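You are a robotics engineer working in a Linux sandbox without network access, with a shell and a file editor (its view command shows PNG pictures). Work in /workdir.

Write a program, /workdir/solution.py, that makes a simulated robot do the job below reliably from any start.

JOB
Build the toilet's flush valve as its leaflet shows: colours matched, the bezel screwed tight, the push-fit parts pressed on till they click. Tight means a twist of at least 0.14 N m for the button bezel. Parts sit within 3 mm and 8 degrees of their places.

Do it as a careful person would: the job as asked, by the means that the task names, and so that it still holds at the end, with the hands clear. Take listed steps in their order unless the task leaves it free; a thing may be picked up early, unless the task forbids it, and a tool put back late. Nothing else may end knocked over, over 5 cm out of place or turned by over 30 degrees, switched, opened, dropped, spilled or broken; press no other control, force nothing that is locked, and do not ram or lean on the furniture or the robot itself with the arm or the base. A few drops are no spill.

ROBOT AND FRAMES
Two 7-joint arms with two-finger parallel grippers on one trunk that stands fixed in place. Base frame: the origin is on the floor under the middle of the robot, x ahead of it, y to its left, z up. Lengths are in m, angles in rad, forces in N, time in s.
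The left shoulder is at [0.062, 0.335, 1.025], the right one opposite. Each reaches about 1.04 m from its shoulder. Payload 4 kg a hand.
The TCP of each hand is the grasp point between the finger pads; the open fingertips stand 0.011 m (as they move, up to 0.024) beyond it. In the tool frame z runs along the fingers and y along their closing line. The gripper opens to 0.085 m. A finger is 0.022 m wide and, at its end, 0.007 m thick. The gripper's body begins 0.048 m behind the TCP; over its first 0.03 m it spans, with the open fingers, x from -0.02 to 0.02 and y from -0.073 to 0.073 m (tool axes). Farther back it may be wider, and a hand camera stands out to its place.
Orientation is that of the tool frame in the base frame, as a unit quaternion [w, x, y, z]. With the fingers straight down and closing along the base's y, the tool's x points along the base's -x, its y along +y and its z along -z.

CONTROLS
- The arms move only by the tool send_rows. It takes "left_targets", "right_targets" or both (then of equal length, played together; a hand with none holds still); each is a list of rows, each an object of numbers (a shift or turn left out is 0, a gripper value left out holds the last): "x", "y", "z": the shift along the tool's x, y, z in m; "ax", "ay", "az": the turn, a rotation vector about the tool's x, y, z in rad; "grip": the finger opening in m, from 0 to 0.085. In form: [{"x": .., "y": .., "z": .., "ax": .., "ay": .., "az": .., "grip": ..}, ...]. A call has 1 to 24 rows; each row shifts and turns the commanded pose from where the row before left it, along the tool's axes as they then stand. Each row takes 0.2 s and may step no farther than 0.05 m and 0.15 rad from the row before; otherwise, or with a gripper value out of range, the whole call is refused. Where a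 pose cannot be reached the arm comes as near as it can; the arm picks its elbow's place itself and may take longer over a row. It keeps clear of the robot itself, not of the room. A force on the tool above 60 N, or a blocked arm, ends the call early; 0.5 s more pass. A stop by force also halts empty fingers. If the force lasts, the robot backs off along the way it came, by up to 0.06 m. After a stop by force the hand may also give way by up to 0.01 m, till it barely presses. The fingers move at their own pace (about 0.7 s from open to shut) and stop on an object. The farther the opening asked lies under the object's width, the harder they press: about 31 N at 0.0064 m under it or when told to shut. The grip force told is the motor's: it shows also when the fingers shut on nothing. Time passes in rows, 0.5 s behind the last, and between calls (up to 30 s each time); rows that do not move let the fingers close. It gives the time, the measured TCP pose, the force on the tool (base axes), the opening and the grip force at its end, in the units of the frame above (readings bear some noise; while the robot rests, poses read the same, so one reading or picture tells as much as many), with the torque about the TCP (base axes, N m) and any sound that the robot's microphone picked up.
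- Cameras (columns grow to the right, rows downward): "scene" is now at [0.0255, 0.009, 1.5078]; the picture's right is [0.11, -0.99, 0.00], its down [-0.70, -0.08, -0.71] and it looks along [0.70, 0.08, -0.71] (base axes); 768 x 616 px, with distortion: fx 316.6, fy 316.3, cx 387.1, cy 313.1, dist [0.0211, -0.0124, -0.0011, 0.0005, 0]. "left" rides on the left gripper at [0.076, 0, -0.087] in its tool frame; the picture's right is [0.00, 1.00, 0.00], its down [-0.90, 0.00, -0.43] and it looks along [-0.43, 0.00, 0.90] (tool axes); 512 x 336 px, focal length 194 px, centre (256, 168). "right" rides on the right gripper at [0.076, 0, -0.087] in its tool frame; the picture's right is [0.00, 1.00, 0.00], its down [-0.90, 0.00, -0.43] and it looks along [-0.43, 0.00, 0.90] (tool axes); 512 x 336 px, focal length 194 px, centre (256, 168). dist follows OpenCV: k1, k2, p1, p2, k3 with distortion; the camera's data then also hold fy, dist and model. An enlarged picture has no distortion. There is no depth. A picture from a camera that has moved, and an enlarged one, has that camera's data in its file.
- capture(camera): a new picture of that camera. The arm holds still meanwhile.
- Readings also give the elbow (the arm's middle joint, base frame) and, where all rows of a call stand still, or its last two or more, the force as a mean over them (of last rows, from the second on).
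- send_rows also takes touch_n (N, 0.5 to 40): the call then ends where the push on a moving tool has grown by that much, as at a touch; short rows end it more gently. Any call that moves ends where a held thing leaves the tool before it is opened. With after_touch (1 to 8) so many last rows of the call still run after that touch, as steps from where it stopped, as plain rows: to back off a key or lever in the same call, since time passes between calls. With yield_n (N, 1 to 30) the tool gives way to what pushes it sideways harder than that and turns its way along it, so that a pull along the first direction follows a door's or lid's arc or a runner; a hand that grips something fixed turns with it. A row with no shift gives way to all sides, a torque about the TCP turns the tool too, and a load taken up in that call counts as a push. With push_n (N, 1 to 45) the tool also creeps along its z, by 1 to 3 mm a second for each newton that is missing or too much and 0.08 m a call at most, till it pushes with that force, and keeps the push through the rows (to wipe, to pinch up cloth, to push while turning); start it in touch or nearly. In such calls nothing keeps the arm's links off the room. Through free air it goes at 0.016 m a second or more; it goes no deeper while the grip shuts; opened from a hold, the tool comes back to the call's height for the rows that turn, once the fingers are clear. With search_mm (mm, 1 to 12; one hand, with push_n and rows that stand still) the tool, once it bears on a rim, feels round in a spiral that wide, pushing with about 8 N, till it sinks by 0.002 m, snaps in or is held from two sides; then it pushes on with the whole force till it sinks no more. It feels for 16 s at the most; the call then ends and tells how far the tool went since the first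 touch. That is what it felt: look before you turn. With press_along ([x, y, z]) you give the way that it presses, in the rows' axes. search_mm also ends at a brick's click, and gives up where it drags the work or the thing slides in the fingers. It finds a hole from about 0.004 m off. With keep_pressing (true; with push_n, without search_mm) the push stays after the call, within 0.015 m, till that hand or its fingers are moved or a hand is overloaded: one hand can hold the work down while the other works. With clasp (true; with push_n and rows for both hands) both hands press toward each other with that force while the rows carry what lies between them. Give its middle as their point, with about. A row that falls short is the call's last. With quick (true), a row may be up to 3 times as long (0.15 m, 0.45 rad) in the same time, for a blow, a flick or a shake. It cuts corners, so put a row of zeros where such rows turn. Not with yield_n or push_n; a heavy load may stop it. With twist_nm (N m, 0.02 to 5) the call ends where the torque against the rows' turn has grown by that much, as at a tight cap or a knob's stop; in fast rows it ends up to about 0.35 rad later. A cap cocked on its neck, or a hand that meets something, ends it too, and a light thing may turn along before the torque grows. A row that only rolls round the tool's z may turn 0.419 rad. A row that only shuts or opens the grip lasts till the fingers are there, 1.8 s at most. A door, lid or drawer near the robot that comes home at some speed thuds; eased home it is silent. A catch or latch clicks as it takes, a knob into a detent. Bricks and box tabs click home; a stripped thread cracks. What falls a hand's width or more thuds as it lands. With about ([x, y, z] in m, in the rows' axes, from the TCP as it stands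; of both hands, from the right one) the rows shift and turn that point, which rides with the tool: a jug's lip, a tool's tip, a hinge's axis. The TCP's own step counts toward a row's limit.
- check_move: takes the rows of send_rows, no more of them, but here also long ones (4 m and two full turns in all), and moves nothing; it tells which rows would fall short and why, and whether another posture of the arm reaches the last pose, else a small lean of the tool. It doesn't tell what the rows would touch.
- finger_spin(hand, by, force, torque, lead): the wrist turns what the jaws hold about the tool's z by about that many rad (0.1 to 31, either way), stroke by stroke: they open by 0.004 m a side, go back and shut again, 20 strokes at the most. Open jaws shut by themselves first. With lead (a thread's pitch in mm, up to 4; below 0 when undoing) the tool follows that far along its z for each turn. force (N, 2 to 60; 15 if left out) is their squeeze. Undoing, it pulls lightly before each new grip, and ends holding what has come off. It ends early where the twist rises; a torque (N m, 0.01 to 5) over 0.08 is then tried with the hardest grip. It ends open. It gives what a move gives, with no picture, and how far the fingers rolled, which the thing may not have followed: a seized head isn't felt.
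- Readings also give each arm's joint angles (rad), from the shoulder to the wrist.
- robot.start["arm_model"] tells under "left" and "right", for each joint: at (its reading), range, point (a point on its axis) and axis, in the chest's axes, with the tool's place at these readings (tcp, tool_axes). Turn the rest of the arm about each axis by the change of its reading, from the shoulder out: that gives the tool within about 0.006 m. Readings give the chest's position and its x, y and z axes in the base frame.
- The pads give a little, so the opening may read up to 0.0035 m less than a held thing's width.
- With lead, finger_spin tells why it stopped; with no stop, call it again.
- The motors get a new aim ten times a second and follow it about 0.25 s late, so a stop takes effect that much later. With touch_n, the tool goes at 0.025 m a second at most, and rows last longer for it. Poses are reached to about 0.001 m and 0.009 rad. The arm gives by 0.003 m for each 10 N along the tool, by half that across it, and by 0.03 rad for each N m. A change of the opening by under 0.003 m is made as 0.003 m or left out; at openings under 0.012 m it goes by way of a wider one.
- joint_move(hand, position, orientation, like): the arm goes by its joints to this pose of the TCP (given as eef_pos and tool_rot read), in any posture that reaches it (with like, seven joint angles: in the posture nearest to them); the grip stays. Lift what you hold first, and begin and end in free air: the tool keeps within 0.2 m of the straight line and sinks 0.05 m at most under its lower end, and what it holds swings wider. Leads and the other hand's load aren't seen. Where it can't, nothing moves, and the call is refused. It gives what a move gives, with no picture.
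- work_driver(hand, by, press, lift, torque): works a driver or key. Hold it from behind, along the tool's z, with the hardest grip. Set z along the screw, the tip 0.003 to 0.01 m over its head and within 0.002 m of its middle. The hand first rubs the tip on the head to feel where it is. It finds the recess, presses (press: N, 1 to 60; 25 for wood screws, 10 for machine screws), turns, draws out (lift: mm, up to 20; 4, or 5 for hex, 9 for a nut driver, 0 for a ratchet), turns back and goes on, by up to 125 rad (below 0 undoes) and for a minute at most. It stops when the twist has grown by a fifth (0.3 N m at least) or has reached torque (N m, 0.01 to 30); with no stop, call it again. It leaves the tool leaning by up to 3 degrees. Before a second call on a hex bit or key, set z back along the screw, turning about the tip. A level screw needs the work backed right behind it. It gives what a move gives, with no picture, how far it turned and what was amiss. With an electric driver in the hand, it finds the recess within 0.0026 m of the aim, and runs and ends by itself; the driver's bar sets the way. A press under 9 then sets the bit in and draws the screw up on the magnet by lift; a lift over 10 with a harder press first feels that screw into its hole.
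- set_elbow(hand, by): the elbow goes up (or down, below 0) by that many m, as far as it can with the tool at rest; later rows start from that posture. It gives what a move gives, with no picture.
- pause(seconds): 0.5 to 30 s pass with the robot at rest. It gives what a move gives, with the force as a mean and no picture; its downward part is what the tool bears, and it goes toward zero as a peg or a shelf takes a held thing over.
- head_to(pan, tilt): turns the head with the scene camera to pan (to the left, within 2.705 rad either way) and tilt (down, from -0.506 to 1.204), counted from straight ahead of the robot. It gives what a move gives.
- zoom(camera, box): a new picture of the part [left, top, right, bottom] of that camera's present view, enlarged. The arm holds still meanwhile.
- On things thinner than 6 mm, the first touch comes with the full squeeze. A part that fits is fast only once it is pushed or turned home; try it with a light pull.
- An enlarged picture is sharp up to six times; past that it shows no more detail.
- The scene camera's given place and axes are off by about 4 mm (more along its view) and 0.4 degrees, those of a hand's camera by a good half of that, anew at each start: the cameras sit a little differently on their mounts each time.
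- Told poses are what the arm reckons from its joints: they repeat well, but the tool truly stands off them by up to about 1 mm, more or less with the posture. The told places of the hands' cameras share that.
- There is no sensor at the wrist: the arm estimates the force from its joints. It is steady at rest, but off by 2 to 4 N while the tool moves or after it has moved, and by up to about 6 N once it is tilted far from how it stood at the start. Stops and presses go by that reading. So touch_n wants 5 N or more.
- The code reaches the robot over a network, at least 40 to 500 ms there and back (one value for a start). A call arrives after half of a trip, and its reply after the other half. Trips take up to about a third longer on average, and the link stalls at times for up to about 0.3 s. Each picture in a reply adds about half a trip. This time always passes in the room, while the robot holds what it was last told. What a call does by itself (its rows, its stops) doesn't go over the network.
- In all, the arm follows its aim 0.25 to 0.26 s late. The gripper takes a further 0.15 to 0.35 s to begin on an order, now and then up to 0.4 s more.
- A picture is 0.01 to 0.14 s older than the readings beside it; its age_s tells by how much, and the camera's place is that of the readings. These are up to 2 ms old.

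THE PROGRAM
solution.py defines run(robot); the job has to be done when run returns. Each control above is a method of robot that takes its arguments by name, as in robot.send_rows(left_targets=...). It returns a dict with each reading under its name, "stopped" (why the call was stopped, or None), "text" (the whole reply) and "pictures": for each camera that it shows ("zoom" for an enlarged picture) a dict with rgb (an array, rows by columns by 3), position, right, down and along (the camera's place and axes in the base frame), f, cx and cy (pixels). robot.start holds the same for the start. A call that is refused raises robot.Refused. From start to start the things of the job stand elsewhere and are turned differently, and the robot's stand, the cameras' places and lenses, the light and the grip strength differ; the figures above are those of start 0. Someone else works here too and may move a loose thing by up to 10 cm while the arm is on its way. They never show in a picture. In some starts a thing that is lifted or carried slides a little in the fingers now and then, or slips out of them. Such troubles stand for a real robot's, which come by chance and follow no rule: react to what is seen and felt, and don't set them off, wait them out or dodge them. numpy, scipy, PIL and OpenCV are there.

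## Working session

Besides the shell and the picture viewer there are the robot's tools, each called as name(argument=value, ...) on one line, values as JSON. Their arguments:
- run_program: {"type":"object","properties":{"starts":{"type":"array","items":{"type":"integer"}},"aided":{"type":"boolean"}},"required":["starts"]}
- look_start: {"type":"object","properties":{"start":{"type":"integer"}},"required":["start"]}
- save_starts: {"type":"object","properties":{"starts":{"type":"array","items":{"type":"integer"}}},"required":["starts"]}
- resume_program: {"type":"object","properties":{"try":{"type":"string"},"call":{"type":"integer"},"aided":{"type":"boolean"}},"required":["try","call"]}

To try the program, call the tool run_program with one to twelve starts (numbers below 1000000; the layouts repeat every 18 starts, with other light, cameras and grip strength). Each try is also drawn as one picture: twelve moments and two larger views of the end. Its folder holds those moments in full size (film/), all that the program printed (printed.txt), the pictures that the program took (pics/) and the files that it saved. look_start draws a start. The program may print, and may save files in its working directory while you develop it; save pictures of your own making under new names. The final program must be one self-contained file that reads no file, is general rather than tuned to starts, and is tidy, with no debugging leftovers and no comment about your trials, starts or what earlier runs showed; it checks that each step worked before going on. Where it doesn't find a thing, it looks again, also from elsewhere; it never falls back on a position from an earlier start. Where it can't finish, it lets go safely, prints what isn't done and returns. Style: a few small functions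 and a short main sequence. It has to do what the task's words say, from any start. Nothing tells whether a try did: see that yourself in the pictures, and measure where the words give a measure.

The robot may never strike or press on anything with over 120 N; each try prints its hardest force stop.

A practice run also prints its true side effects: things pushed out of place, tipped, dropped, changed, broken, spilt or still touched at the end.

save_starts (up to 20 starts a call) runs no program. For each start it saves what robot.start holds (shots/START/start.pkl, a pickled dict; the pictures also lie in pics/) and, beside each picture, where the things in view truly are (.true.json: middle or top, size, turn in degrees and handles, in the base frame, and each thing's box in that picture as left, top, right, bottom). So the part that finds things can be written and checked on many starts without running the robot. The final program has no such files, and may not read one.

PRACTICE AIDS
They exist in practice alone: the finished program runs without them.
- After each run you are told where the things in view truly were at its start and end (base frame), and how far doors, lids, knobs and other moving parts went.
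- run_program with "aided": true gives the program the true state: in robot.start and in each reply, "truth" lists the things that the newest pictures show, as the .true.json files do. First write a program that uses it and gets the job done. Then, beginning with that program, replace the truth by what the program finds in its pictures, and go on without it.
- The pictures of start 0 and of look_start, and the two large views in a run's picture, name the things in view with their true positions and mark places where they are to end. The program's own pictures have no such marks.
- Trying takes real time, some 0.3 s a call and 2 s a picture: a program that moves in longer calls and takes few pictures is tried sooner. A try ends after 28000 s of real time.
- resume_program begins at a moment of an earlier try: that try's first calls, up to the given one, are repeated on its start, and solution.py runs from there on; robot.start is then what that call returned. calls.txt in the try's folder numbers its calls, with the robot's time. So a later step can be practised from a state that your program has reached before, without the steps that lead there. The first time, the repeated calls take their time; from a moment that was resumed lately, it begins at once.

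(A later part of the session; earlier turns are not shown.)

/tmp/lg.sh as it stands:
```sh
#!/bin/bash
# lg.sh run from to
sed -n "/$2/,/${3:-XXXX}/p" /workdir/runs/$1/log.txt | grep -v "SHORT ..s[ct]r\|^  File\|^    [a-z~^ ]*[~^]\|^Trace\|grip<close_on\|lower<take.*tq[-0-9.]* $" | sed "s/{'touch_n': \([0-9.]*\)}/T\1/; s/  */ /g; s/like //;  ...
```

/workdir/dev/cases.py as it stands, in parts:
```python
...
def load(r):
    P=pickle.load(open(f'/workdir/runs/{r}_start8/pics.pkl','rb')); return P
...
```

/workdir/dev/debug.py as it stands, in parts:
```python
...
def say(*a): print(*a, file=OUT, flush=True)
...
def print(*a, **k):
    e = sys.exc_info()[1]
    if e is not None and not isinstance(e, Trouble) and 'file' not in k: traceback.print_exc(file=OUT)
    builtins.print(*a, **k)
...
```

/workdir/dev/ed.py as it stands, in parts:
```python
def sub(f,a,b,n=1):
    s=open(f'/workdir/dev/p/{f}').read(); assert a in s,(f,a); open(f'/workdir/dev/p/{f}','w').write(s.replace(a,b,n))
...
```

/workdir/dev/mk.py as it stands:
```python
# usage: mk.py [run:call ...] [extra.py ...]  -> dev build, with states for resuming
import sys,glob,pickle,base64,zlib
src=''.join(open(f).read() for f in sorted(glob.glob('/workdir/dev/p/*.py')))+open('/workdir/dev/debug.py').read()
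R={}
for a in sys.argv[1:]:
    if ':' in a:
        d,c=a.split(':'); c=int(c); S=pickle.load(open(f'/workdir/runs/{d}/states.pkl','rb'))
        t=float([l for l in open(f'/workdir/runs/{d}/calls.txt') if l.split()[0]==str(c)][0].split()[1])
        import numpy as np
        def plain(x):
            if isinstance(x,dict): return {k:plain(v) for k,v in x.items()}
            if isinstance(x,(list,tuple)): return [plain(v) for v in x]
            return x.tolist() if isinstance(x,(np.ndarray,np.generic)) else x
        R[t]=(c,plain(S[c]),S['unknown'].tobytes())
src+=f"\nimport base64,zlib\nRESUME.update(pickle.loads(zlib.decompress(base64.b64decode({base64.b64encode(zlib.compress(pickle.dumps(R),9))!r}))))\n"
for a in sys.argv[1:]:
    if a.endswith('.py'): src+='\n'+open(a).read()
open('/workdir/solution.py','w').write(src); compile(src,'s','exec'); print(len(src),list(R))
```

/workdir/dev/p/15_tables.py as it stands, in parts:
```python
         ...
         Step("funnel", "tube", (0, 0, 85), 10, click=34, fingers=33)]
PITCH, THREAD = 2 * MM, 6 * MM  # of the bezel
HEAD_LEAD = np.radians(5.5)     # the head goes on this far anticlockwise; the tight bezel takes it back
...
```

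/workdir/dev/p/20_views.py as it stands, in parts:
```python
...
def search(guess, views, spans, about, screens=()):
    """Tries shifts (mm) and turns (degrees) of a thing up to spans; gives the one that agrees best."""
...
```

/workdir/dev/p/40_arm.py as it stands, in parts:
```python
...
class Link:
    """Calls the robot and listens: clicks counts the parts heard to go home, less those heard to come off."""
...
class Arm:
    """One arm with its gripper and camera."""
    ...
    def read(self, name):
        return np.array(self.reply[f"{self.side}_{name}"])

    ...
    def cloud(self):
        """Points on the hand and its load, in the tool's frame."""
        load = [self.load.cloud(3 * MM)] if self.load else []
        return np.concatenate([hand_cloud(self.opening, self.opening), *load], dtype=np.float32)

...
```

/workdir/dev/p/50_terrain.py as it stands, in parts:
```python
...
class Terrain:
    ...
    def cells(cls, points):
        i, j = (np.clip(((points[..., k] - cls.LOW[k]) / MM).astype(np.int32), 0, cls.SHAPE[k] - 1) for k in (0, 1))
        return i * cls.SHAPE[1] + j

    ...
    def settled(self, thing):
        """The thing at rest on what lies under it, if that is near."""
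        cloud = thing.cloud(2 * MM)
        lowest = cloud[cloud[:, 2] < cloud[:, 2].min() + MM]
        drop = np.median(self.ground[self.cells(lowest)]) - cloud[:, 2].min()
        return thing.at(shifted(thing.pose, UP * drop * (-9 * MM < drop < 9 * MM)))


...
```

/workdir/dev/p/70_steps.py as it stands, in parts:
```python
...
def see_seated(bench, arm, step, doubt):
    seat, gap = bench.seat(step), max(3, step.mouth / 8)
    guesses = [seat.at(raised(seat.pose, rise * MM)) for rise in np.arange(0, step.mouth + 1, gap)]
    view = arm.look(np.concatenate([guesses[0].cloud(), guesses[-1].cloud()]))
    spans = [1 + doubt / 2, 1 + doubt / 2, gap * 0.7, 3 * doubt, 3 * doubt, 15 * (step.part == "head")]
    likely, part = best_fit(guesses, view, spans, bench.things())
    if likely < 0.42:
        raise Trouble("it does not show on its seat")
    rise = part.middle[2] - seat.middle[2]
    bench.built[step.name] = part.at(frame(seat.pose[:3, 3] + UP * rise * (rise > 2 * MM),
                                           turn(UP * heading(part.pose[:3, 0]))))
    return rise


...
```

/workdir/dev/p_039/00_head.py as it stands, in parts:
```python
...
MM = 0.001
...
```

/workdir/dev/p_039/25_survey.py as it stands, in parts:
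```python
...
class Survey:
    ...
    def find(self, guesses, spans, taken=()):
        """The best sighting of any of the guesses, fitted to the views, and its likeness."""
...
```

run_program(starts=[0,9,10,17], aided=true)

```text
start 0: the program ran to its end; ended at 1737 s after 947 calls; force stops 0; side effects: none; picture: runs/041_start0/film.png
truly, at the start (base frame, m): flush valve outlet middle [0.667, 0.155, 0.876], turned 28.0 degrees; seal washer middle [0.602, 0.364, 0.843], turned -92.0 degrees; lift piston middle [0.676, 0.433, 0.873], turned 111.0 degrees; blue float middle [0.71, -0.163, 0.854], turned -78.0 degrees; blue push rod middle [0.614, -0.22, 0.852], turned 145.0 degrees; green float middle [0.684, -0.108, 0.847], turned 4.0 degrees; green push rod middle [0.65, -0.324, 0.842], turned 146.0 degrees; valve cage middle [0.707, 0.515, 0.861], turned 140.0 degrees; valve head middle [0.607, 0.534, 0.849], turned -92.0 degrees; button bezel middle [0.605, 0.449, 0.841], turned -92.0 degrees; overflow tube middle [0.694, 0.336, 0.879], turned -119.0 degrees; overflow funnel middle [0.596, -0.081, 0.85], turned 24.0 degrees; float stop middle [0.641, -0.156, 0.838], turned 20.0 degrees; float stop middle [0.687, -0.04, 0.834], turned -19.0 degrees; large flush button middle [0.672, -0.268, 0.842], turned -95.0 degrees; small flush button middle [0.735, -0.288, 0.842], turned -158.0 degrees
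truly, at the end (base frame, m): flush valve outlet middle [0.667, 0.155, 0.876], turned 29.0 degrees; seal washer middle [0.668, 0.155, 0.86], turned -92.0 degrees; lift piston middle [0.668, 0.154, 0.904], turned 54.0 degrees; blue float middle [0.592, 0.146, 0.88], turned -17.0 degrees; blue push rod middle [0.657, 0.15, 0.976], turned 155.0 degrees; green float middle [0.619, 0.097, 0.873], turned 21.0 degrees; green push rod middle [0.679, 0.161, 0.976], turned -119.0 degrees; valve cage middle [0.667, 0.155, 0.908], turned 98.0 degrees; valve head middle [0.667, 0.155, 0.967], turned 26.0 degrees; button bezel middle [0.667, 0.155, 0.979], turned -59.0 degrees; overflow tube middle [0.737, 0.193, 0.906], turned -59.0 degrees; overflow funnel middle [0.737, 0.193, 0.959], turned 113.0 degrees; float stop middle [0.592, 0.146, 0.923], turned -22.0 degrees; float stop middle [0.619, 0.097, 0.923], turned -28.0 degrees; large flush button middle [0.657, 0.15, 0.994], turned -17.0 degrees; small flush button middle [0.679, 0.161, 0.994], turned -89.0 degrees
solution.py:1684: SyntaxWarning: invalid escape sequence '\|'
  if TRACE: TRACE[0].append((self.read('ft_force'), self.pose[2, 3], ''.join(re.findall('heard: (.*?)(?:$|\|)', t)).upper())); return ok
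washer: it is not where it was seen
The valve is built.
MB 522 cpu 317 pics 201 last funnel

start 9: the program ran to its end; ended at 1432 s after 914 calls; force stops 0; side effects: none; picture: runs/041_start9/film.png
truly, at the start (base frame, m): flush valve outlet middle [0.603, 0.029, 0.876], turned 73.0 degrees; seal washer middle [0.572, 0.279, 0.843], turned -89.0 degrees; lift piston middle [0.674, 0.365, 0.873], turned -89.0 degrees; blue float middle [0.596, -0.268, 0.854], turned 12.0 degrees; blue push rod middle [0.689, -0.273, 0.852], turned -118.0 degrees; green float middle [0.609, -0.2, 0.847], turned -90.0 degrees; green push rod middle [0.544, -0.38, 0.852], turned 107.0 degrees; valve cage middle [0.685, 0.438, 0.86], turned 45.0 degrees; valve head middle [0.571, 0.449, 0.849], turned -89.0 degrees; button bezel middle [0.563, 0.367, 0.841], turned 87.0 degrees; overflow tube middle [0.674, 0.28, 0.879], turned -89.0 degrees; overflow funnel middle [0.672, -0.22, 0.85], turned -28.0 degrees; float stop middle [0.552, -0.215, 0.838], turned -90.0 degrees; float stop middle [0.589, -0.131, 0.834], turned 116.0 degrees; large flush button middle [0.675, -0.399, 0.842], turned -79.0 degrees; small flush button middle [0.611, -0.375, 0.842], turned -114.0 degrees
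truly, at the end (base frame, m): flush valve outlet middle [0.604, 0.029, 0.876], turned 73.0 degrees; seal washer middle [0.603, 0.028, 0.86], turned -97.0 degrees; lift piston middle [0.604, 0.028, 0.904], turned -126.0 degrees; blue float middle [0.556, -0.029, 0.88], turned 21.0 degrees; blue push rod middle [0.6, 0.02, 0.976], turned -76.0 degrees; green float middle [0.61, -0.046, 0.873], turned 34.0 degrees; green push rod middle [0.607, 0.042, 0.976], turned 163.0 degrees; valve cage middle [0.604, 0.029, 0.908], turned 72.0 degrees; valve head middle [0.604, 0.029, 0.967], turned 73.0 degrees; button bezel middle [0.604, 0.029, 0.979], turned 79.0 degrees; overflow tube middle [0.627, 0.105, 0.906], turned 134.0 degrees; overflow funnel middle [0.627, 0.105, 0.959], turned 73.0 degrees; float stop middle [0.557, -0.03, 0.923], turned -86.0 degrees; float stop middle [0.61, -0.046, 0.923], turned -100.0 degrees; large flush button middle [0.6, 0.02, 0.994], turned 45.0 degrees; small flush button middle [0.607, 0.042, 0.994], turned -8.0 degrees
solution.py:1684: SyntaxWarning: invalid escape sequence '\|'
  if TRACE: TRACE[0].append((self.read('ft_force'), self.pose[2, 3], ''.join(re.findall('heard: (.*?)(?:$|\|)', t)).upper())); return ok
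funnel: it is not where it was seen
The valve is built.
MB 585 cpu 262 pics 195 last funnel

start 10: the program ran to its end; ended at 1400 s after 878 calls; force stops 0; side effects: none; picture: runs/041_start10/film.png
truly, at the start (base frame, m): flush valve outlet middle [0.666, 0.045, 0.876], turned 171.0 degrees; seal washer middle [0.631, 0.303, 0.843], turned -82.0 degrees; lift piston middle [0.721, 0.401, 0.873], turned -82.0 degrees; blue float middle [0.683, -0.218, 0.854], turned -111.0 degrees; blue push rod middle [0.666, -0.312, 0.852], turned 132.0 degrees; green float middle [0.659, -0.15, 0.847], turned -90.0 degrees; green push rod middle [0.753, -0.276, 0.852], turned 162.0 degrees; valve cage middle [0.692, 0.495, 0.86], turned 68.0 degrees; valve head middle [0.608, 0.471, 0.849], turned -82.0 degrees; button bezel middle [0.648, 0.388, 0.841], turned 133.0 degrees; overflow tube middle [0.732, 0.317, 0.879], turned -82.0 degrees; overflow funnel middle [0.724, -0.148, 0.85], turned -90.0 degrees; float stop middle [0.71, -0.089, 0.834], turned 141.0 degrees; float stop middle [0.602, -0.215, 0.838], turned -90.0 degrees; large flush button middle [0.603, -0.274, 0.842], turned 83.0 degrees; small flush button middle [0.692, -0.358, 0.842], turned 153.0 degrees
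truly, at the end (base frame, m): flush valve outlet middle [0.666, 0.045, 0.876], turned 171.0 degrees; seal washer middle [0.667, 0.044, 0.86], turned -169.0 degrees; lift piston middle [0.666, 0.045, 0.904], turned -84.0 degrees; blue float middle [0.731, 0.006, 0.88], turned 2.0 degrees; blue push rod middle [0.677, 0.042, 0.976], turned -159.0 degrees; green float middle [0.74, 0.061, 0.873], turned -176.0 degrees; green push rod middle [0.652, 0.048, 0.976], turned -158.0 degrees; valve cage middle [0.666, 0.045, 0.908], turned 89.0 degrees; valve head middle [0.666, 0.045, 0.967], turned 168.0 degrees; button bezel middle [0.666, 0.045, 0.979], turned 150.0 degrees; overflow tube middle [0.587, 0.057, 0.906], turned -83.0 degrees; overflow funnel middle [0.587, 0.057, 0.959], turned -68.0 degrees; float stop middle [0.731, 0.006, 0.923], turned 38.0 degrees; large flush button middle [0.677, 0.042, 0.994], turned 102.0 degrees; small flush button middle [0.652, 0.048, 0.994], turned -137.0 degrees
solution.py:1684: SyntaxWarning: invalid escape sequence '\|'
  if TRACE: TRACE[0].append((self.read('ft_force'), self.pose[2, 3], ''.join(re.findall('heard: (.*?)(?:$|\|)', t)).upper())); return ok
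The valve is built.
MB 497 cpu 226 pics 173 last funnel

start 17: the program ran to its end; ended at 1574 s after 975 calls; force stops 0; side effects: none; picture: runs/041_start17/film.png
truly, at the start (base frame, m): flush valve outlet middle [0.704, 0.047, 0.876], turned 99.0 degrees; seal washer middle [0.612, 0.272, 0.843], turned -84.0 degrees; lift piston middle [0.706, 0.367, 0.873], turned -84.0 degrees; blue float middle [0.716, -0.241, 0.854], turned 84.0 degrees; blue push rod middle [0.593, -0.372, 0.852], turned -144.0 degrees; green float middle [0.602, -0.278, 0.847], turned -28.0 degrees; green push rod middle [0.644, -0.375, 0.852], turned 52.0 degrees; valve cage middle [0.677, 0.46, 0.86], turned 67.0 degrees; valve head middle [0.596, 0.441, 0.849], turned -84.0 degrees; button bezel middle [0.621, 0.355, 0.841], turned 171.0 degrees; overflow tube middle [0.737, 0.32, 0.879], turned -163.0 degrees; overflow funnel middle [0.716, -0.134, 0.846], turned 36.0 degrees; float stop middle [0.657, -0.267, 0.838], turned 136.0 degrees; float stop middle [0.607, -0.177, 0.838], turned -125.0 degrees; large flush button middle [0.691, -0.376, 0.842], turned 7.0 degrees; small flush button middle [0.642, -0.409, 0.842], turned -11.0 degrees
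truly, at the end (base frame, m): flush valve outlet middle [0.704, 0.047, 0.876], turned 98.0 degrees; seal washer middle [0.705, 0.047, 0.86], turned -87.0 degrees; lift piston middle [0.704, 0.047, 0.904], turned -87.0 degrees; blue float middle [0.687, -0.026, 0.88], turned 70.0 degrees; blue push rod middle [0.705, 0.037, 0.976], turned -56.0 degrees; green float middle [0.742, -0.018, 0.873], turned 48.0 degrees; green push rod middle [0.704, 0.061, 0.976], turned 163.0 degrees; valve cage middle [0.704, 0.047, 0.908], turned 110.0 degrees; valve head middle [0.704, 0.047, 0.967], turned 96.0 degrees; button bezel middle [0.704, 0.047, 0.979], turned -150.0 degrees; overflow tube middle [0.693, 0.126, 0.906], turned -169.0 degrees; overflow funnel middle [0.693, 0.126, 0.959], turned 95.0 degrees; float stop middle [0.687, -0.026, 0.923], turned 113.0 degrees; float stop middle [0.742, -0.018, 0.923], turned 9.0 degrees; large flush button middle [0.705, 0.037, 0.994], turned 95.0 degrees; small flush button middle [0.704, 0.061, 0.994], turned 147.0 degrees
solution.py:1684: SyntaxWarning: invalid escape sequence '\|'
  if TRACE: TRACE[0].append((self.read('ft_force'), self.pose[2, 3], ''.join(re.findall('heard: (.*?)(?:$|\|)', t)).upper())); return ok
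head: it is not down on its seat
The valve is built.
MB 574 cpu 267 pics 197 last funnel
```

```bash
cd /workdir; python - <<'EOF'
s=open('/workdir/dev/debug.py').read()
s=s.replace("re.findall('heard: (.*?)(?:$|\\|)', t)","re.findall('heard: ([a-z, ]*)', t)")
open('/workdir/dev/debug.py','w').write(s)
EOF
python /tmp/sum.py "041_*" all; grep -h "float stop" runs/041_start10/*.txt | head -3 | cut -c1-200
```

```text
# 041_start0
stockyaw 28.5/28.0 ['washer err[-1.2 -0.6 -9.2] tilt 0.0/0', 'cage err[-2.2 -0.5 -0.4] tilt 89.7/90', 'green rod err[-0.9 -0.8 -0.2] tilt 120.8/118'] 
 washer 105: P10.3l <28 look_over 0.40 e9.2> P10.3l <29 look_over 0.27 e9.3> !!113 it is not where it was seen; <51 see_seated 0.31 e208.6> <53 see_seated 0.37 e210.0> stockyaw 28.5/28.0 ['cage err[-2.3 -0.7 -0.2] tilt 89.4/90', 'green rod err[-1.  -0.8 -0.1] tilt 121.0/118'] 
 washer 191: in14.8 r-0.4 
 piston 224: in4.0 r-0.3 
 cage 258: <70 see_load 0.35 e1.3> <72 see_load 0.39 e1.5> in0.0 i:21(2,-1)z-1.8 SNAP r0.2 
 head 306: P4.9l P4.9l in0.5 i:21(-3,1)z-2.3 SNAP r0.3 
 bezel 349: in6.3 r6.1 POP SNAP off-2.4[-59.0, 26.0, 28.0] r0.1 
 blue rod 557: <131 see_load 0.38 e1.8> in11.6 r-0.1 
 green rod 591: P8.8r-relay P8.8r-relay P5.5l P4.5l in19.5 r0.6 
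 large button 643: in1.1 i:6(1,1)z-1.1 SNAP r0.3 
 small button 679: P6.6r P7.1r in0.9 i:7(-0,-2)z-1.1 SNAP r0.9 
 blue float 716: <161 line_up 0.36 e0.6> in12.8 r-0.2 
 green float 750: in28.5 r0.1 
 stop of the blue float 784: P3.5r P3.5r in-0.7 SNAP r-0.3 
 stop of the green float 821: P3.5r P3.5r in1.2 i:18(-2,-4)z-2.1 SNAP r-0.4 
 tube 864: <191 line_up 0.34 e0.6> in1.5 i:17(-4,-1)z-1.3 SNAP <192 see_jig 0.32 e1.6> r-0.9 
 funnel 903: in-0.1 i:17(-0,-0)z-1.5 SNAP r-0.6
# 041_start10
stockyaw 170.9/171.0 ['cage err[1.5 0.1 1.1] tilt 89.9/90'] 
 washer 106: in16.3 r0.0 
 piston 138: in1.6 r0.7 
 cage 172: P6.2l P6.0l <44 see_load 0.37 e1.2> in2.4 i:19(0,-7)z-1.9 SNAP r0.1 
 head 212: in4.0 i:24(-3,1)z-13.8  r0.4 o:23(-2,3)z-1.4 SNAP r-0.0 
 bezel 276: in6.2 r5.7 off-3.2[150.0, 168.0, 171.0] r0.0 
 blue rod 473: in13.4 r0.0 
 green rod 509: <106 see_load 0.62 e3.3> <109 see_load 0.67 e3.2> <110 see_load 0.58 e3.2> in12.6 r-0.5 
 large button 549: in2.1 i:6(1,2)z-0.7 SNAP r0.1 
 small button 585: P6.2r P6.2r in1.0 i:9(4,-0)z-1.4 SNAP r0.9 
 blue float 623: in49.5 r1.2 
 green float 657: P5.4l P5.4l <138 line_up 0.28 e1.8> in56.9 <139 see_jig 0.53 e3.7> r-0.0 
 stop of the blue float 697: P4.3r P4.3r in0.7 i:16(2,-0)z-1.8 SNAP r0.1 
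 stop of the green float 737: P3.2r-relay P3.2r-relay P5.5l P5.5l in0.8 i:15(-5,-4)z-1.7 SNAP r-0.2 
 tube 794: in1.2 i:18(-2,2)z-1.7 SNAP r-0.0 
 funnel 833: in-0.8 i:15(0,-2)z-11.6 SNAP r-0.3
# 041_start17
stockyaw 98.5/99.0 ['cage err[-0.5  0.3 -0.4] tilt 90.1/90'] 
 washer 106: in19.1 r0.8 
 piston 138: in4.4 r0.5 
 cage 172: P0.5l-relay P0.5l-relay <48 see_load 0.32 e1.1> in3.9 i:25(-0,1)z-1.8 SNAP SHORT ['withdraw', 'put'] left [ 1.1 0.1 -5.6] 0.0 [-0.105 0.812 -0.49 r0.4 
 head 232: in1.5 i:23(1,0)z-10.9 SNAP r2.1 o:39(-2,2)z-0.3  r2.0 !!298 it is not down on its seat; r2.1 stockyaw 98.7/99.0 [] 
 head 367: r0.5 
 bezel 372: in6.6 r6.4 off-2.2[-150.0, 96.0, 99.0] r0.4 
 blue rod 572: P3.2r P3.2r <123 look_over 0.81 e3.1> in11.1 r-0.3 
 green rod 608: P3.7r P3.7r in11.7 r-0.2 
 large button 645: P3.5r P3.5r in0.4 i:7(1,-1)z-0.9 SNAP r-0.5 
 small button 683: P7.6r P7.6r in3.2 i:7(-1,0)z-1.0 SNAP r1.0 
 blue float 719: in0.4 <156 see_seated 0.70 e3.2> r-1.6 
 green float 754: in49.7 r-0.9 
 stop of the blue float 789: P3.5r P3.5r in5.5 i:3(-0,-0)z-5.2  in0.4 i:15(-2,-1)z-1.5 SNAP r0.1 
 stop of the green float 852: P6.3r P6.3r in0.9 i:17(-3,-2)z-1.8 SNAP r0.2 
 tube 892: in1.0 i:19(-4,2)z-1.2 SNAP r-0.1 
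 funnel 931: P5.9r P5.8r in-1.1 i:17(-2,-2)z-1.4 SNAP r-0.9
# 041_start9
stockyaw 73.3/73.0 ['cage err[-0.3 -0.5  1.1] tilt 89.7/90'] 
 washer 105: in16.5 r0.9 
 piston 137: in0.3 r0.8 
 cage 171: P3.3l P3.4l in1.5 i:20(0,1)z-1.2 SNAP r0.1 
 head 209: in1.6 i:20(0,0)z-3.0 SNAP r0.5 
 bezel 250: in6.4 r6.3 off-0.4[79.0, 73.0, 73.0] r0.3 
 blue rod 456: in13.2 r-0.3 
 green rod 490: in19.5 r0.1 
 large button 523: P3.1r P3.1r in0.8 i:6(-1,-0)z-0.5 SNAP r-0.4 
 small button 560: P3.1r P3.1r in0.9 i:7(-0,1)z-1.0 SNAP r0.0 
 blue float 600: in35.4 r0.4 
 green float 634: in35.7 r-0.7 
 stop of the blue float 667: in0.8 i:18(-4,-0)z-2.0 SNAP r-0.5 
 stop of the green float 706: P3.3r P3.3r in1.3 i:15(-4,-1)z-1.4 SNAP r-0.4 
 tube 743: in1.3 i:15(-0,1)z-1.0 SNAP r0.4 
 funnel 782: <163 look_over 0.02 e55.3> !!792 it is not where it was seen; stockyaw 73.3/73.0 [] 
 funnel 870: in0.3 i:17(-1,-1)z-1.3 SNAP r-0.6
```

```bash
cd /workdir; cat > /tmp/e4.py <<'EOF'
exec(open('/workdir/dev/ed.py').read())
sub('50_terrain.py','drop = np.median(self.ground[self.cells(lowest)]) - cloud[:, 2].min()','drop = min(np.percentile(self.ground[self.cells(lowest)], [50, 90]) - cloud[:, 2].min(), key=abs)')
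sub('70_steps.py','rise > 2 * MM','rise > SEATED',9)
sub('15_tables.py','PITCH, THREAD =','SEATED = 2.5 * MM               # how far over its seat a part may seem to be\nPITCH, THREAD =')
EOF
python /tmp/e4.py; python dev/mk.py; /tmp/lg.sh 041_start0 "== bezel" "== blue rod" 150 | head -40
```

```text
91007 []
== bezel call 349 cpu 206
 plan 2.3 left aim[-1.05 0.3 0. ] flaw 0.4 w0.057 
 pic84 look_over bezel 0.58 moved [ 0.2 -0.6 -0. ] err[-1.4 -0.9 -0.7] tilt 0.0/0
 plan 2.3 left aim[-1.05 0.3 0. ] flaw 0.4 w0.057 
 pic85 look_over bezel 0.65 moved [-0.1 0. 0. ] err[-1.6 -0.8 -0.7] tilt 0.0/0
 pic86 see_load bezel 0.69 moved [0. 0.4 0. ] err[-1.1 0.1 -1.7] tilt 6.2/6
 pic87 see_jig jig 0.60 moved [ 0.3 0.1 -0. ] err[-1.3 0.1 -0.3] tilt 0.0/0 yaw 28.4/28.0
 pic88 see_load bezel 0.59 moved [ 0. -0.1 -0. ] err[-1.1 0.5 -0.7] tilt 1.1/0
 pic88 line_up head 0.68 moved [-0.2 0.2 0. ] err[-1.5 0.4 -0.7] tilt 0.0/0 yaw 34.5/34.0
 slide_on seated z168.3 aim[-0.38 0.28 0. ] mouth 14
 [375] t736 lower<slide_on T6 z174.6 w58.0 f[0.6 0.9 0.5] TOUCH row 6
 in: True off [-0.2 -0.3 6.3]
 pic89 see_jig jig 0.59 moved [-0.1 -0.8 0. ] err[-1.6 -0.4 -0.3] tilt 0.0/0 yaw 28.5/29.0
 pic90 see_seated bezel 0.67 moved [-0. -0. 6.1] err[-1.7 -0.4 -0.7] tilt 0.5/0
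 rise 6.1
 [385] t753 lower<screw T6.0 z172.4 w68.8 f[0.9 1.3 1.2] 
 turn 90 free offset 5.9 true [-143.0, 34.0, 29.0] f[-0. 1. 4.]
 turn 90 free offset 5.8 true [127.0, 34.0, 28.0] f[-2. 0. 5.]
 turn 90 free offset 5.8 true [37.0, 34.0, 28.0] f[-1. -1. 4.]
 turn 90 free offset 5.8 true [-53.0, 34.0, 28.0] f[ 0. -1. 4.]
 turn 90 free offset 6.0 true [-142.0, 34.0, 28.0] f[-2. 1. 3.]
 turn 90 free offset 6.0 true [129.0, 34.0, 28.0] f[-2. 2. 6.]
 turn 90 free offset 5.8 true [39.0, 34.0, 28.0] f[-0. -0. 5.]
 turn 90 free offset 5.9 true [-51.0, 34.0, 28.0] f[ 1. -1. 2.]
 turn 90 free offset 5.8 true [-141.0, 34.0, 28.0] f[-0. 2. 6.]
 turn 54 free offset 5.8 true [166.0, 34.0, 28.0] f[-2. 0. 6.]
 turn 10 offset 5.7 true [156.0, 34.0, 28.0] f[-1. 1. 5.]
 turn 10 offset 5.7 true [146.0, 34.0, 28.0] f[-1. 1. 6.]
 turn 10 offset 5.8 true [136.0, 34.0, 28.0] f[-2. 0. 6.]
 turn 6 offset 5.8 true [130.0, 34.0, 28.0] f[-3. 0. 5.]
 turn 10 offset 5.7 true [120.0, 34.0, 28.0] f[-2. 4. 4.]
 turn 10 offset 6.1 true [110.0, 34.0, 28.0] f[-1. 3. 6.]
 turn 10 offset 5.8 true [99.0, 34.0, 28.0] f[-1. 2. 4.]
 turn 10 offset 5.7 true [89.0, 34.0, 28.0] f[-1. 2. 3.]
 turn 10 offset 5.7 true [80.0, 34.0, 28.0] f[-1. 2. 3.]
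 turn 10 offset 5.7 true [70.0, 34.0, 28.0] f[-1. 1. 4.]
 turn 10 offset 5.8 true [59.0, 34.0, 28.0] f[-1. 1. 6.]
 turn 10 offset 5.7 true [50.0, 34.0, 28.0] f[-2. 1. 4.]
 turn 10 offset 5.7 true [40.0, 34.0, 28.0] f[-3. 1. 5.]
 turn 10 offset 5.6 true [30.0, 34.0, 28.0] f[-1. 2. 5.]
```

View /workdir/runs/041_start10/film.png

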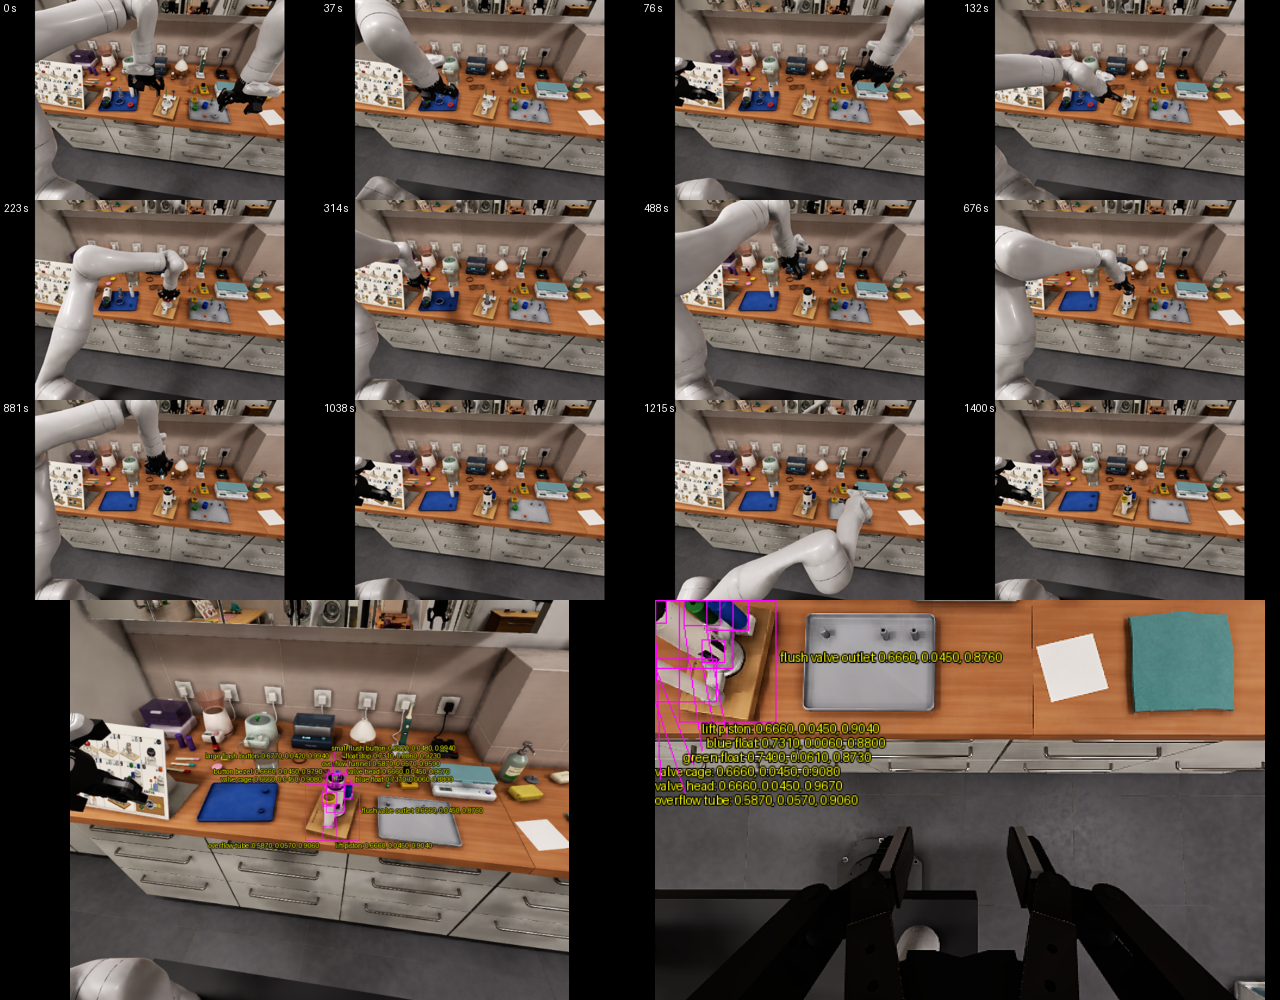

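```bash
cd /workdir; /tmp/lg.sh 041_start0 "== bezel" "== blue rod" 150 | tail -16; for f in runs/0{39,41}_*/log.txt; do echo $f; grep -B2 -A3 "heard: pop" $f | grep -v "pic\|plan" | sed 's/  */ /g' | cut -c1-130 | head -7; done
```

```text
 turn 10 offset 6.0 true [20.0, 34.0, 28.0] f[-1. 3. 4.]
 turn 10 offset 5.7 true [10.0, 34.0, 28.0] f[-0. 1. 3.]
 turn 10 offset 5.7 true [0.0, 34.0, 28.0] f[-2. 2. 4.]
 turn 10 offset 5.7 true [-10.0, 34.0, 28.0] f[-1. 2. 4.]
 turn 10 offset 5.6 true [-20.0, 34.0, 28.0] f[-2. 1. 4.]
 turn 10 offset 5.7 true [-30.0, 34.0, 28.0] f[-1. 2. 4.]
 turn 10 offset 4.8 true [-40.0, 34.0, 28.0] f[-2. 0. 5.]
 [537] t982 stroke<screw z172.7 w57.2 f[-0.7 0.8 2.1] heard: pop
 turn 9 offset 1.7 true [-49.0, 31.0, 28.0] f[-0. 1. 2.]
 [540] t985 grip<screw z170.5 w69.2 f[ 0.6 -0.1 0.7] heard: snap
 turn 6 offset -0.6 true [-55.0, 28.0, 28.0] f[-0. 1. 6.]
 turn 4 offset -2.4 true [-59.0, 26.0, 28.0] f[-1. 2. 5.]
 pic125 see_jig jig 0.57 moved [-0.1 -0.3 0. ] err[-1.6 -0.5 -0.3] tilt 0.0/0 yaw 28.6/28.0
 pic126 see_seated bezel 0.69 moved [-0. -0.2 0.1] err[-1.6 -0.7 -0.6] tilt 0.4/0
 rise 0.1
== blue rod call 557 cpu 219
runs/039_start14/log.txt
 rise 6.0
 [295] t533 lower<screw {'touch_n': 6.0} z167.6 w69.8 f[0.2 0.6 3. ] tq0.00 
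 [299] t540 stroke<screw z167.1 w57.3 f[0.5 1.6 4.6] tq-0.25 heard: pop
 turn 90 free offset 5.0 true [140.0, 129.0, 127.0] f[0. 2. 5.]
 [302] t543 grip<screw z164.8 w69.1 f[-0.1 1.6 0.5] tq-0.13 heard: snap
 turn 90 free offset 5.0 true [50.0, 129.0, 127.0] f[0. 0. 6.]
runs/039_start4/log.txt
 turn 7 offset 1.5 true [55.0, 87.0, 85.0] f[-1. 0. 1.]
 turn 7 offset 1.4 true [48.0, 87.0, 85.0] f[-1. -0. 1.]
 [949] t1678 stroke<screw z167.3 w56.8 f[-1. -1.5 1.6] tq-0.02 heard: pop
 turn 7 offset 0.8 true [41.0, 86.0, 85.0] f[-1. -1. 2.]
 turn 6 offset 0.8 true [35.0, 86.0, 85.0] f[-2. -2. 1.]
 turn 6 offset 0.8 true [29.0, 86.0, 85.0] f[-1. -0. 1.]
--
runs/039_start5/log.txt
 slide_on seated z166.4 aim[-0.82 0.3 -0. ] mouth 14
 [462] t811 lower<slide_on {'touch_n': 6} z172.7 w57.2 f[-1.1 -1.2 1. ] tq0.01 heard: pop | TOUCH row 7
 in: True off [0.1 0.1 6.3]
 [463] t812 grip<let_go z172.6 w63.3 f[-1.4 -1.2 0.4] tq0.00 heard: snap
runs/039_start6/log.txt
runs/041_start0/log.txt
 turn 10 offset 5.7 true [-30.0, 34.0, 28.0] f[-1. 2. 4.]
 turn 10 offset 4.8 true [-40.0, 34.0, 28.0] f[-2. 0. 5.]
 [537] t982 stroke<screw z172.7 w57.2 f[-0.7 0.8 2.1] tq-0.26 heard: pop
 turn 9 offset 1.7 true [-49.0, 31.0, 28.0] f[-0. 1. 2.]
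 [540] t985 grip<screw z170.5 w69.2 f[ 0.6 -0.1 0.7] tq-0.24 heard: snap
 turn 6 offset -0.6 true [-55.0, 28.0, 28.0] f[-0. 1. 6.]
runs/041_start10/log.txt
runs/041_start17/log.txt
runs/041_start9/log.txt
```

```bash
cd /workdir; cat > /tmp/pp.py <<'EOF'
import glob,re
for f in sorted(glob.glob('/workdir/runs/0[34]*/log.txt')):
    s=open(f).read()
    if '== bezel' not in s or '== head' not in s: continue
    def part(a,b):
        i=s.find('== '+a); j=s.find('== '+b); return s[i:j if j>0 else None] if i>=0 else ''
    def snaps(t): return [re.sub(r'\s+',' ',re.sub(r"\[\d+\] (t\d+ )?|\{'touch_n': |\}|tq\S+| \| TOUCH.*|heard: |w\d\S*",'',l))[-75:] for l in t.split('\n') if re.search('snap|pop|SNAP|POP',l)]
    b=part('bezel','blue rod'); n=len(re.findall(r'turn \d+',b[:b.find('pop')])) if 'pop' in b else None
    print(f.split('/')[3],'POP at turn %s of %s'%(n,len(re.findall(r'turn \d+',b))) if 'pop' in b else 'no'); print('    cage',snaps(part('cage','head'))); print('    head',snaps(part('head','bezel')))
EOF
python /tmp/pp.py | cut -c1-200
```

```text
030_start3 POP at turn 2 of 31
    cage [' press<press_on_top 28.0 z150.9 f[ 0.6 -0.2 3.3] snap']
    head [' press<press_on_top 25.2 z182.5 f[ 1.1 -0.6 0.9] snap']
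030_start8 POP at turn 29 of 30
    cage [' press<press_on_top 28.0 z140.8 f[-1.8 2.7 4.6] snap']
    head [' press<press_on_top 25.2 z182.5 f[-0.4 1.7 3.7] snap']
032_start0 POP at turn 0 of 31
    cage [' press<press_on_top 24.0 z132.7 f[-0.8 1.2 11.8] snap']
    head [' press<press_on_top 22.8 z182.7 f[-1.4 0.3 2.4] snap']
032_start1 POP at turn 2 of 35
    cage [' press<press_on_top 24.0 z148.7 f[-1.8 -0.9 4.4] snap']
    head [' press<press_on_top 22.8 z182.1 f[-0.8 -1. 1.9] snap']
032_start14 no
    cage [' press<press_on_top 24.0 z142.2 f[-0.8 -1.6 4.8] snap']
    head [' press<press_on_top 22.8 z182.5 f[-1.1 0.9 2.1] snap']
032_start3 POP at turn 0 of 32
    cage []
    head [' press<press_on_top 22.8 z182.9 f[2. 0.6 0.2] snap, snap']
032_start6 no
    cage [' press<press_on_top 24.0 z153.3 f[1.5 0. 2.1] snap']
    head [' press<put 14 z153.2 f[ 1.3 1.4 -0.2] snap']
039_start14 POP at turn 0 of 34
    cage [' press<press_in_grip 14 z107.9 f[-2.3 0.8 -0.2] snap']
    head [' press<press_on_top 22.8 z181.8 f[1.7 2.5 3.5] snap']
039_start4 POP at turn 20 of 98
    cage [' press<press_in_grip 28 z108.2 f[-1.5 -0.7 0.4] snap']
    head [' press<press_in_grip 28 z149.3 f[-1.5 -0.4 -1.3] snap']
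039_start5 POP at turn 0 of 36
    cage [' press<press_in_grip 21 z103.0 f[-1.1 -1.1 -0.1] snap']
    head [' press<press_in_grip 21 z157.7 f[-0.4 -1.6 -2. ] snap']
039_start6 no
    cage [' press<press_in_grip 28 z106.1 f[2.1 1.7 2.2] snap']
    head [' press<press_in_grip 21 z152.7 f[-1.7 1.1 1. ] snap']
041_start0 POP at turn 31 of 34
    cage ['1 14(-2,1)z-0.2 18(-3,1)z-0.3 20(-3,-1)z-0.4 21(2,-1)z-1.8SNAP 3(1,-1)z-1.8']
    head ['2 11(-2,-0)z-0.3 15(-1,1)z-0.4 18(-2,1)z-0.5 21(-3,1)z-2.3SNAP 7(-3,0)z-2.3']
041_start10 no
    cage ['8(-2,-6)z-0.1 12(-3,-5)z-0.2 16(-3,-5)z-0.3 19(0,-7)z-1.9SNAP 7(-3,-6)z-1.9']
    head ['0.2 14(-1,1)z-0.3 17(-1,2)z-0.4 19(-2,2)z-0.8 23(-2,3)z-1.6SNAP 2(1,1)z-1.4']
041_start17 no
    cage ['0.1 17(-1,3)z-0.2 18(-0,3)z-0.3 22(-1,2)z-0.5 25(-0,1)z-1.8SNAP 9(0,1)z-1.8']
    head ['z-0.4 22(0,1)z-1.6 22(0,1)z-3.8 23(1,0)z-5.2 23(1,2)z-10.9SNAP 8(2,2)z-10.9']
041_start9 no
    cage ['_grip 9(-0,1)z-0.1 13(-0,1)z-0.2 16(1,2)z-0.5 20(0,1)z-1.3SNAP 6(0,-0)z-1.2']
    head ['-0.4 12(0,0)z-0.5 15(0,-0)z-0.5 19(-0,0)z-0.7 20(0,0)z-2.9SNAP 4(0,-2)z-3.0']
```

```bash
cd /workdir; cat > /tmp/pq.py <<'EOF'
import pickle,sys
for d in sys.argv[1:]:
    P=pickle.load(open(f'/workdir/runs/{d}/pics.pkl','rb')); last=None; out=[]
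    for i,p in enumerate(P):
        if p['tag'] not in ('bezel',): continue
        T={t['name']:t for t in p['truth'] or []}
        row=tuple((T[n]['yaw'],round(T[n]['centre'][2]*1e3),T[n]['tilt']) if n in T else None for n in ('flush valve outlet','valve cage','valve head'))
        if None not in row and row!=last: out.append(f"t{p['time']:.0f} {row}"); last=row
    print(d); print('   '+'\n   '.join(out[:14]))
EOF
python /tmp/pq.py 041_start0 041_start9 041_start10 039_start14 039_start5 039_start4
```

```text
041_start0
   t702 ((28.0, 876, 0), (100.0, 908, 0), (34.0, 967, 0))
   t742 ((29.0, 876, 0), (100.0, 908, 0), (34.0, 967, 0))
   t777 ((28.0, 876, 0), (100.0, 908, 0), (34.0, 967, 0))
   t983 ((28.0, 876, 0), (100.0, 908, 0), (31.0, 967, 1))
   t996 ((28.0, 876, 0), (99.0, 908, 0), (28.0, 967, 0))
   t998 ((28.0, 876, 0), (98.0, 908, 0), (26.0, 967, 0))
041_start9
   t436 ((73.0, 876, 0), (73.0, 908, 0), (79.0, 967, 0))
   t675 ((73.0, 876, 0), (73.0, 908, 0), (78.0, 967, 0))
   t677 ((73.0, 876, 0), (73.0, 908, 0), (76.0, 967, 0))
   t688 ((73.0, 876, 0), (72.0, 908, 0), (73.0, 967, 0))
041_start10
   t471 ((171.0, 876, 0), (92.0, 908, 0), (-179.0, 967, 0))
   t705 ((171.0, 876, 0), (91.0, 908, 0), (180.0, 967, 0))
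   t715 ((171.0, 876, 0), (91.0, 908, 0), (175.0, 967, 0))
   t718 ((171.0, 876, 0), (90.0, 908, 0), (172.0, 967, 0))
   t720 ((171.0, 876, 0), (89.0, 908, 0), (168.0, 967, 0))
039_start14
   t486 ((127.0, 876, 0), (-179.0, 908, 0), (132.0, 967, 0))
   t541 ((127.0, 876, 0), (-179.0, 908, 0), (129.0, 967, 0))
   t596 ((127.0, 877, 0), (-179.0, 908, 0), (129.0, 967, 0))
   t610 ((127.0, 876, 0), (-179.0, 908, 0), (129.0, 967, 0))
   t730 ((127.0, 876, 0), (-180.0, 908, 0), (129.0, 967, 0))
   t732 ((127.0, 876, 0), (179.0, 908, 0), (127.0, 967, 0))
   t743 ((127.0, 876, 0), (178.0, 908, 0), (124.0, 967, 0))
   t746 ((127.0, 876, 0), (177.0, 908, 0), (119.0, 967, 0))
   t752 ((127.0, 876, 0), (176.0, 908, 0), (119.0, 967, 0))
039_start5
   t779 ((113.0, 876, 0), (156.0, 908, 0), (118.0, 967, 0))
   t844 ((113.0, 877, 0), (156.0, 908, 0), (118.0, 967, 0))
   t857 ((113.0, 876, 0), (156.0, 908, 0), (118.0, 967, 0))
   t899 ((112.0, 876, 0), (156.0, 908, 0), (118.0, 967, 0))
   t953 ((112.0, 877, 0), (156.0, 908, 0), (118.0, 967, 0))
   t965 ((112.0, 876, 0), (156.0, 908, 0), (118.0, 967, 0))
   t1033 ((112.0, 877, 0), (156.0, 908, 0), (118.0, 967, 0))
   t1035 ((112.0, 877, 0), (155.0, 908, 0), (116.0, 967, 0))
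   t1046 ((112.0, 876, 0), (154.0, 908, 0), (114.0, 967, 0))
   t1048 ((112.0, 876, 0), (152.0, 908, 0), (108.0, 967, 0))
039_start4
   t1496 ((85.0, 876, 0), (51.0, 908, 0), (87.0, 967, 0))
   t1583 ((85.0, 877, 0), (51.0, 908, 0), (87.0, 967, 0))
   t1597 ((85.0, 876, 0), (51.0, 908, 0), (87.0, 967, 0))
   t1679 ((85.0, 876, 0), (51.0, 908, 0), (86.0, 967, 0))
   t1696 ((85.0, 876, 0), (51.0, 908, 0), (85.0, 967, 0))
   t1872 ((85.0, 876, 0), (50.0, 908, 0), (84.0, 967, 0))
   t1875 ((85.0, 876, 0), (50.0, 908, 0), (82.0, 967, 0))
   t1886 ((85.0, 876, 0), (49.0, 908, 0), (81.0, 967, 0))
   t1888 ((85.0, 876, 0), (48.0, 908, 0), (79.0, 967, 0))
```

```bash
cd /workdir; sed -n '455,466p' runs/039_start5/calls.txt | cut -c1-150; /tmp/lg.sh 039_start5 "== head" "turn 90" 150 | grep -v "look_over\|plan" | head -30
cat > dev/exp5.py <<'EOF'

def _run(robot):
    link = Link(robot); arm = Arm(link, 'left'); p0 = arm.pose
    def step(d, note=''):
        x, y, z = np.array(d) * MM @ p0[:3, :3]
        r = link('send_rows', left_targets=[dict(x=x, y=y, z=z)]); arm.reply = r
        say(d, 'at', ((arm.pose - p0)[:3, 3] * 1e3).round(2), 'f', arm.read('ft_force').round(1), 'tq', arm.read('wrist_torque').round(2), re.findall('heard:.*', r['text']))
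    def truth():
        T = link('capture', camera='left')['truth']; say('    ', [(t['name'][-6:], t['centre'], t['yaw'], t['tilt']) for t in T if t['name'] in ('valve head', 'valve cage', 'button bezel')])
    for rep in range(2):
        for _ in range(8): step((0, 0, -2))
        truth()
        for _ in range(8): step((0, 0, 2))
        truth()
EOF
python dev/mk.py dev/exp5.py
```

```text
455 802.5 s send_rows
456 803.6 s pause
457 803.7 s zoom
458 806.9 s send_rows
459 807.6 s send_rows
460 808.4 s send_rows
461 809.1 s send_rows
462 811.3 s send_rows
463 812.4 s send_rows
464 813.5 s send_rows
465 815.7 s send_rows
466 816.7 s pause
== head call 295 cpu 179
 pic77 see_load head 0.63 moved [-0.4 0.2 0. ] err[-1.2 2. 0.1] tilt 0.4/1 yaw 118.8/119.0
 pic78 see_jig jig 0.18 moved [-0.4 -3.2 0. ] err[-0.4 -2.7 0.4] tilt 0.0/0 yaw 112.6/113.0
 TROUBLE 314 ['see_jig', 'line_up', 'put'] the jig is not where it was seen
 [317] t563 lower<set_down T6.0 z36.2 w57.2 f[-0.8 -0.2 1.2] 
 unwind right [ 1.3 -0.8 0.5 1.9 0.8 1.6 -0.8] [-0.3 -0.4 0.2 1.9 -0.1 1.2 0.5] [ 0.33 -0.417 1.168]
 pic97 see_jig jig 0.60 moved [ 0.1 0.6 -0. ] err[-0.4 2.6 0.4] tilt 0.0/0 yaw 112.8/113.0
 pic98 see_seated head 0.15 moved [0.2 0.2 2.6] err[ 10.8 -255.2 120.6] tilt 0.1/0 yaw 116.1/20.0
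 TROUBLE 386 ['see_seated', 'inspect', 'inspect'] it does not show on its seat
 pic99 see_jig jig 0.60 moved [ 0.1 -0.3 -0. ] err[-0.3 2.3 0.4] tilt 0.0/0 yaw 112.7/113.0
 pic100 see_seated head 0.14 moved [ 1.6 -2.7 -2. ] err[ 12.2 -258.2 115.9] tilt 6.4/0 yaw 119.3/20.0
 TROUBLE 391 ['see_seated', 'inspect', 'inspect'] it does not show on its seat
 pic101 see_jig jig 0.58 moved [-0.1 0.2 -0. ] err[-0.4 2.5 0.4] tilt 0.0/0 yaw 112.7/113.0
 pic102 see_seated head 0.24 moved [-1.8 2.2 -1.1] err[ 9. -253.5 116.8] tilt 8.6/0 yaw 117.4/20.0
 TROUBLE 396 ['see_seated', 'inspect', 'inspect'] it does not show on its seat
 TROUBLE 396 ['inspect', 'inspect', 'look_again'] it is not on the jig
 stock err[-0.4 2.5 0.4] tilt 0.0/0 yaw 112.7/113.0 ['blue rod err[0.2 1.9 1.2] tilt 78.8/84']
== head call 396 cpu 247
 pic105 see_load head 0.67 moved [-0.7 0.4 -3.6] err[-0.6 0.6 0.4] tilt 0.6/1 yaw 120.6/120.0
 pic106 see_jig jig 0.63 moved [ 0.2 -1.6 0. ] err[-0.1 0.9 0.4] tilt 0.0/0 yaw 112.5/113.0
 pic107 see_load head 0.66 moved [-0.1 -0.2 -0.1] err[-0.2 1.3 0.7] tilt 0.0/1 yaw 118.1/118.0
 pic107 line_up cage 0.64 moved [0.5 0.1 0. ] err[ 0.4 1. -0.1] tilt 0.0/0
 slide_on seated z158.3 aim[-3.01 -0.45 -0.01] mouth 8
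 [424] t749 lower<slide_on T10 z160.3 w57.2 f[-1.4 -0.5 6.3] 
 in: True off [-0.1 0.2 1.9]
 [425] t751 press<press_in_grip T14 z160.3 w57.2 f[-1.4 -1.2 1.1] TOUCH row 8
 [426] t754 press<press_in_grip T21 z157.7 w57.2 f[-0.4 -1.6 -2. ] heard: snap | TOUCH row 11
 pic108 see_jig jig 0.69 moved [-0.3 -0.5 0. ] err[-1.5 0.4 0.4] tilt 0.0/0 yaw 112.6/113.0
 pic109 see_seated head 0.73 moved [0.2 0.2 0.1] err[-0.8 0.6 0. ] tilt 0.2/0 yaw 118.4/118.0
 rise 0.1
91770 []
```

resume_program(try="039_start5", call=461, aided=true)

```text
start 5: the program ran to its end; ended at 839 s after 38 calls; force stops 0; side effects: fv bezel is still touched; picture: runs/042_start5/film.png
truly, at the start (base frame, m): flush valve outlet middle [0.588, -0.031, 0.876], turned 113.0 degrees; seal washer middle [0.508, 0.186, 0.843], turned -94.0 degrees; lift piston middle [0.615, 0.264, 0.873], turned -94.0 degrees; blue float middle [0.563, -0.231, 0.85], turned -143.0 degrees; blue push rod middle [0.679, -0.471, 0.833], turned -32.0 degrees; green float middle [0.57, -0.335, 0.847], turned 6.0 degrees; green push rod middle [0.472, -0.508, 0.852], turned -147.0 degrees; valve cage middle [0.62, 0.349, 0.882], turned -94.0 degrees; valve head middle [0.532, 0.349, 0.849], turned 99.0 degrees; button bezel middle [0.513, 0.271, 0.841], turned -94.0 degrees; overflow tube middle [0.623, 0.155, 0.879], turned 0.0 degrees; overflow funnel middle [0.624, -0.34, 0.85], turned 176.0 degrees; float stop middle [0.519, -0.301, 0.838], turned -124.0 degrees; float stop middle [0.588, -0.388, 0.838], turned -34.0 degrees; large flush button middle [0.647, -0.389, 0.842], turned 8.0 degrees; small flush button middle [0.577, -0.472, 0.842], turned 149.0 degrees
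truly, at the end (base frame, m): flush valve outlet middle [0.588, -0.032, 0.876], turned 113.0 degrees; lift piston middle [0.587, -0.032, 0.904], turned -130.0 degrees; blue float middle [0.563, -0.231, 0.85], turned -143.0 degrees; blue push rod middle [0.679, -0.471, 0.833], turned -32.0 degrees; green float middle [0.57, -0.335, 0.847], turned 6.0 degrees; green push rod middle [0.472, -0.508, 0.852], turned -147.0 degrees; valve cage middle [0.588, -0.032, 0.908], turned 157.0 degrees; valve head middle [0.588, -0.032, 0.967], turned 119.0 degrees; button bezel middle [0.588, -0.032, 0.995], turned 179.0 degrees; overflow tube middle [0.623, 0.155, 0.879], turned 0.0 degrees; overflow funnel middle [0.624, -0.34, 0.85], turned 176.0 degrees; float stop middle [0.519, -0.301, 0.838], turned -124.0 degrees; float stop middle [0.588, -0.388, 0.838], turned -34.0 degrees; large flush button middle [0.647, -0.389, 0.842], turned 8.0 degrees; small flush button middle [0.577, -0.472, 0.842], turned 149.0 degrees; reading glasses middle [0.76, 0.0, 0.849], turned -78.0 degrees
MB 89 cpu 1 pics 0 last
```

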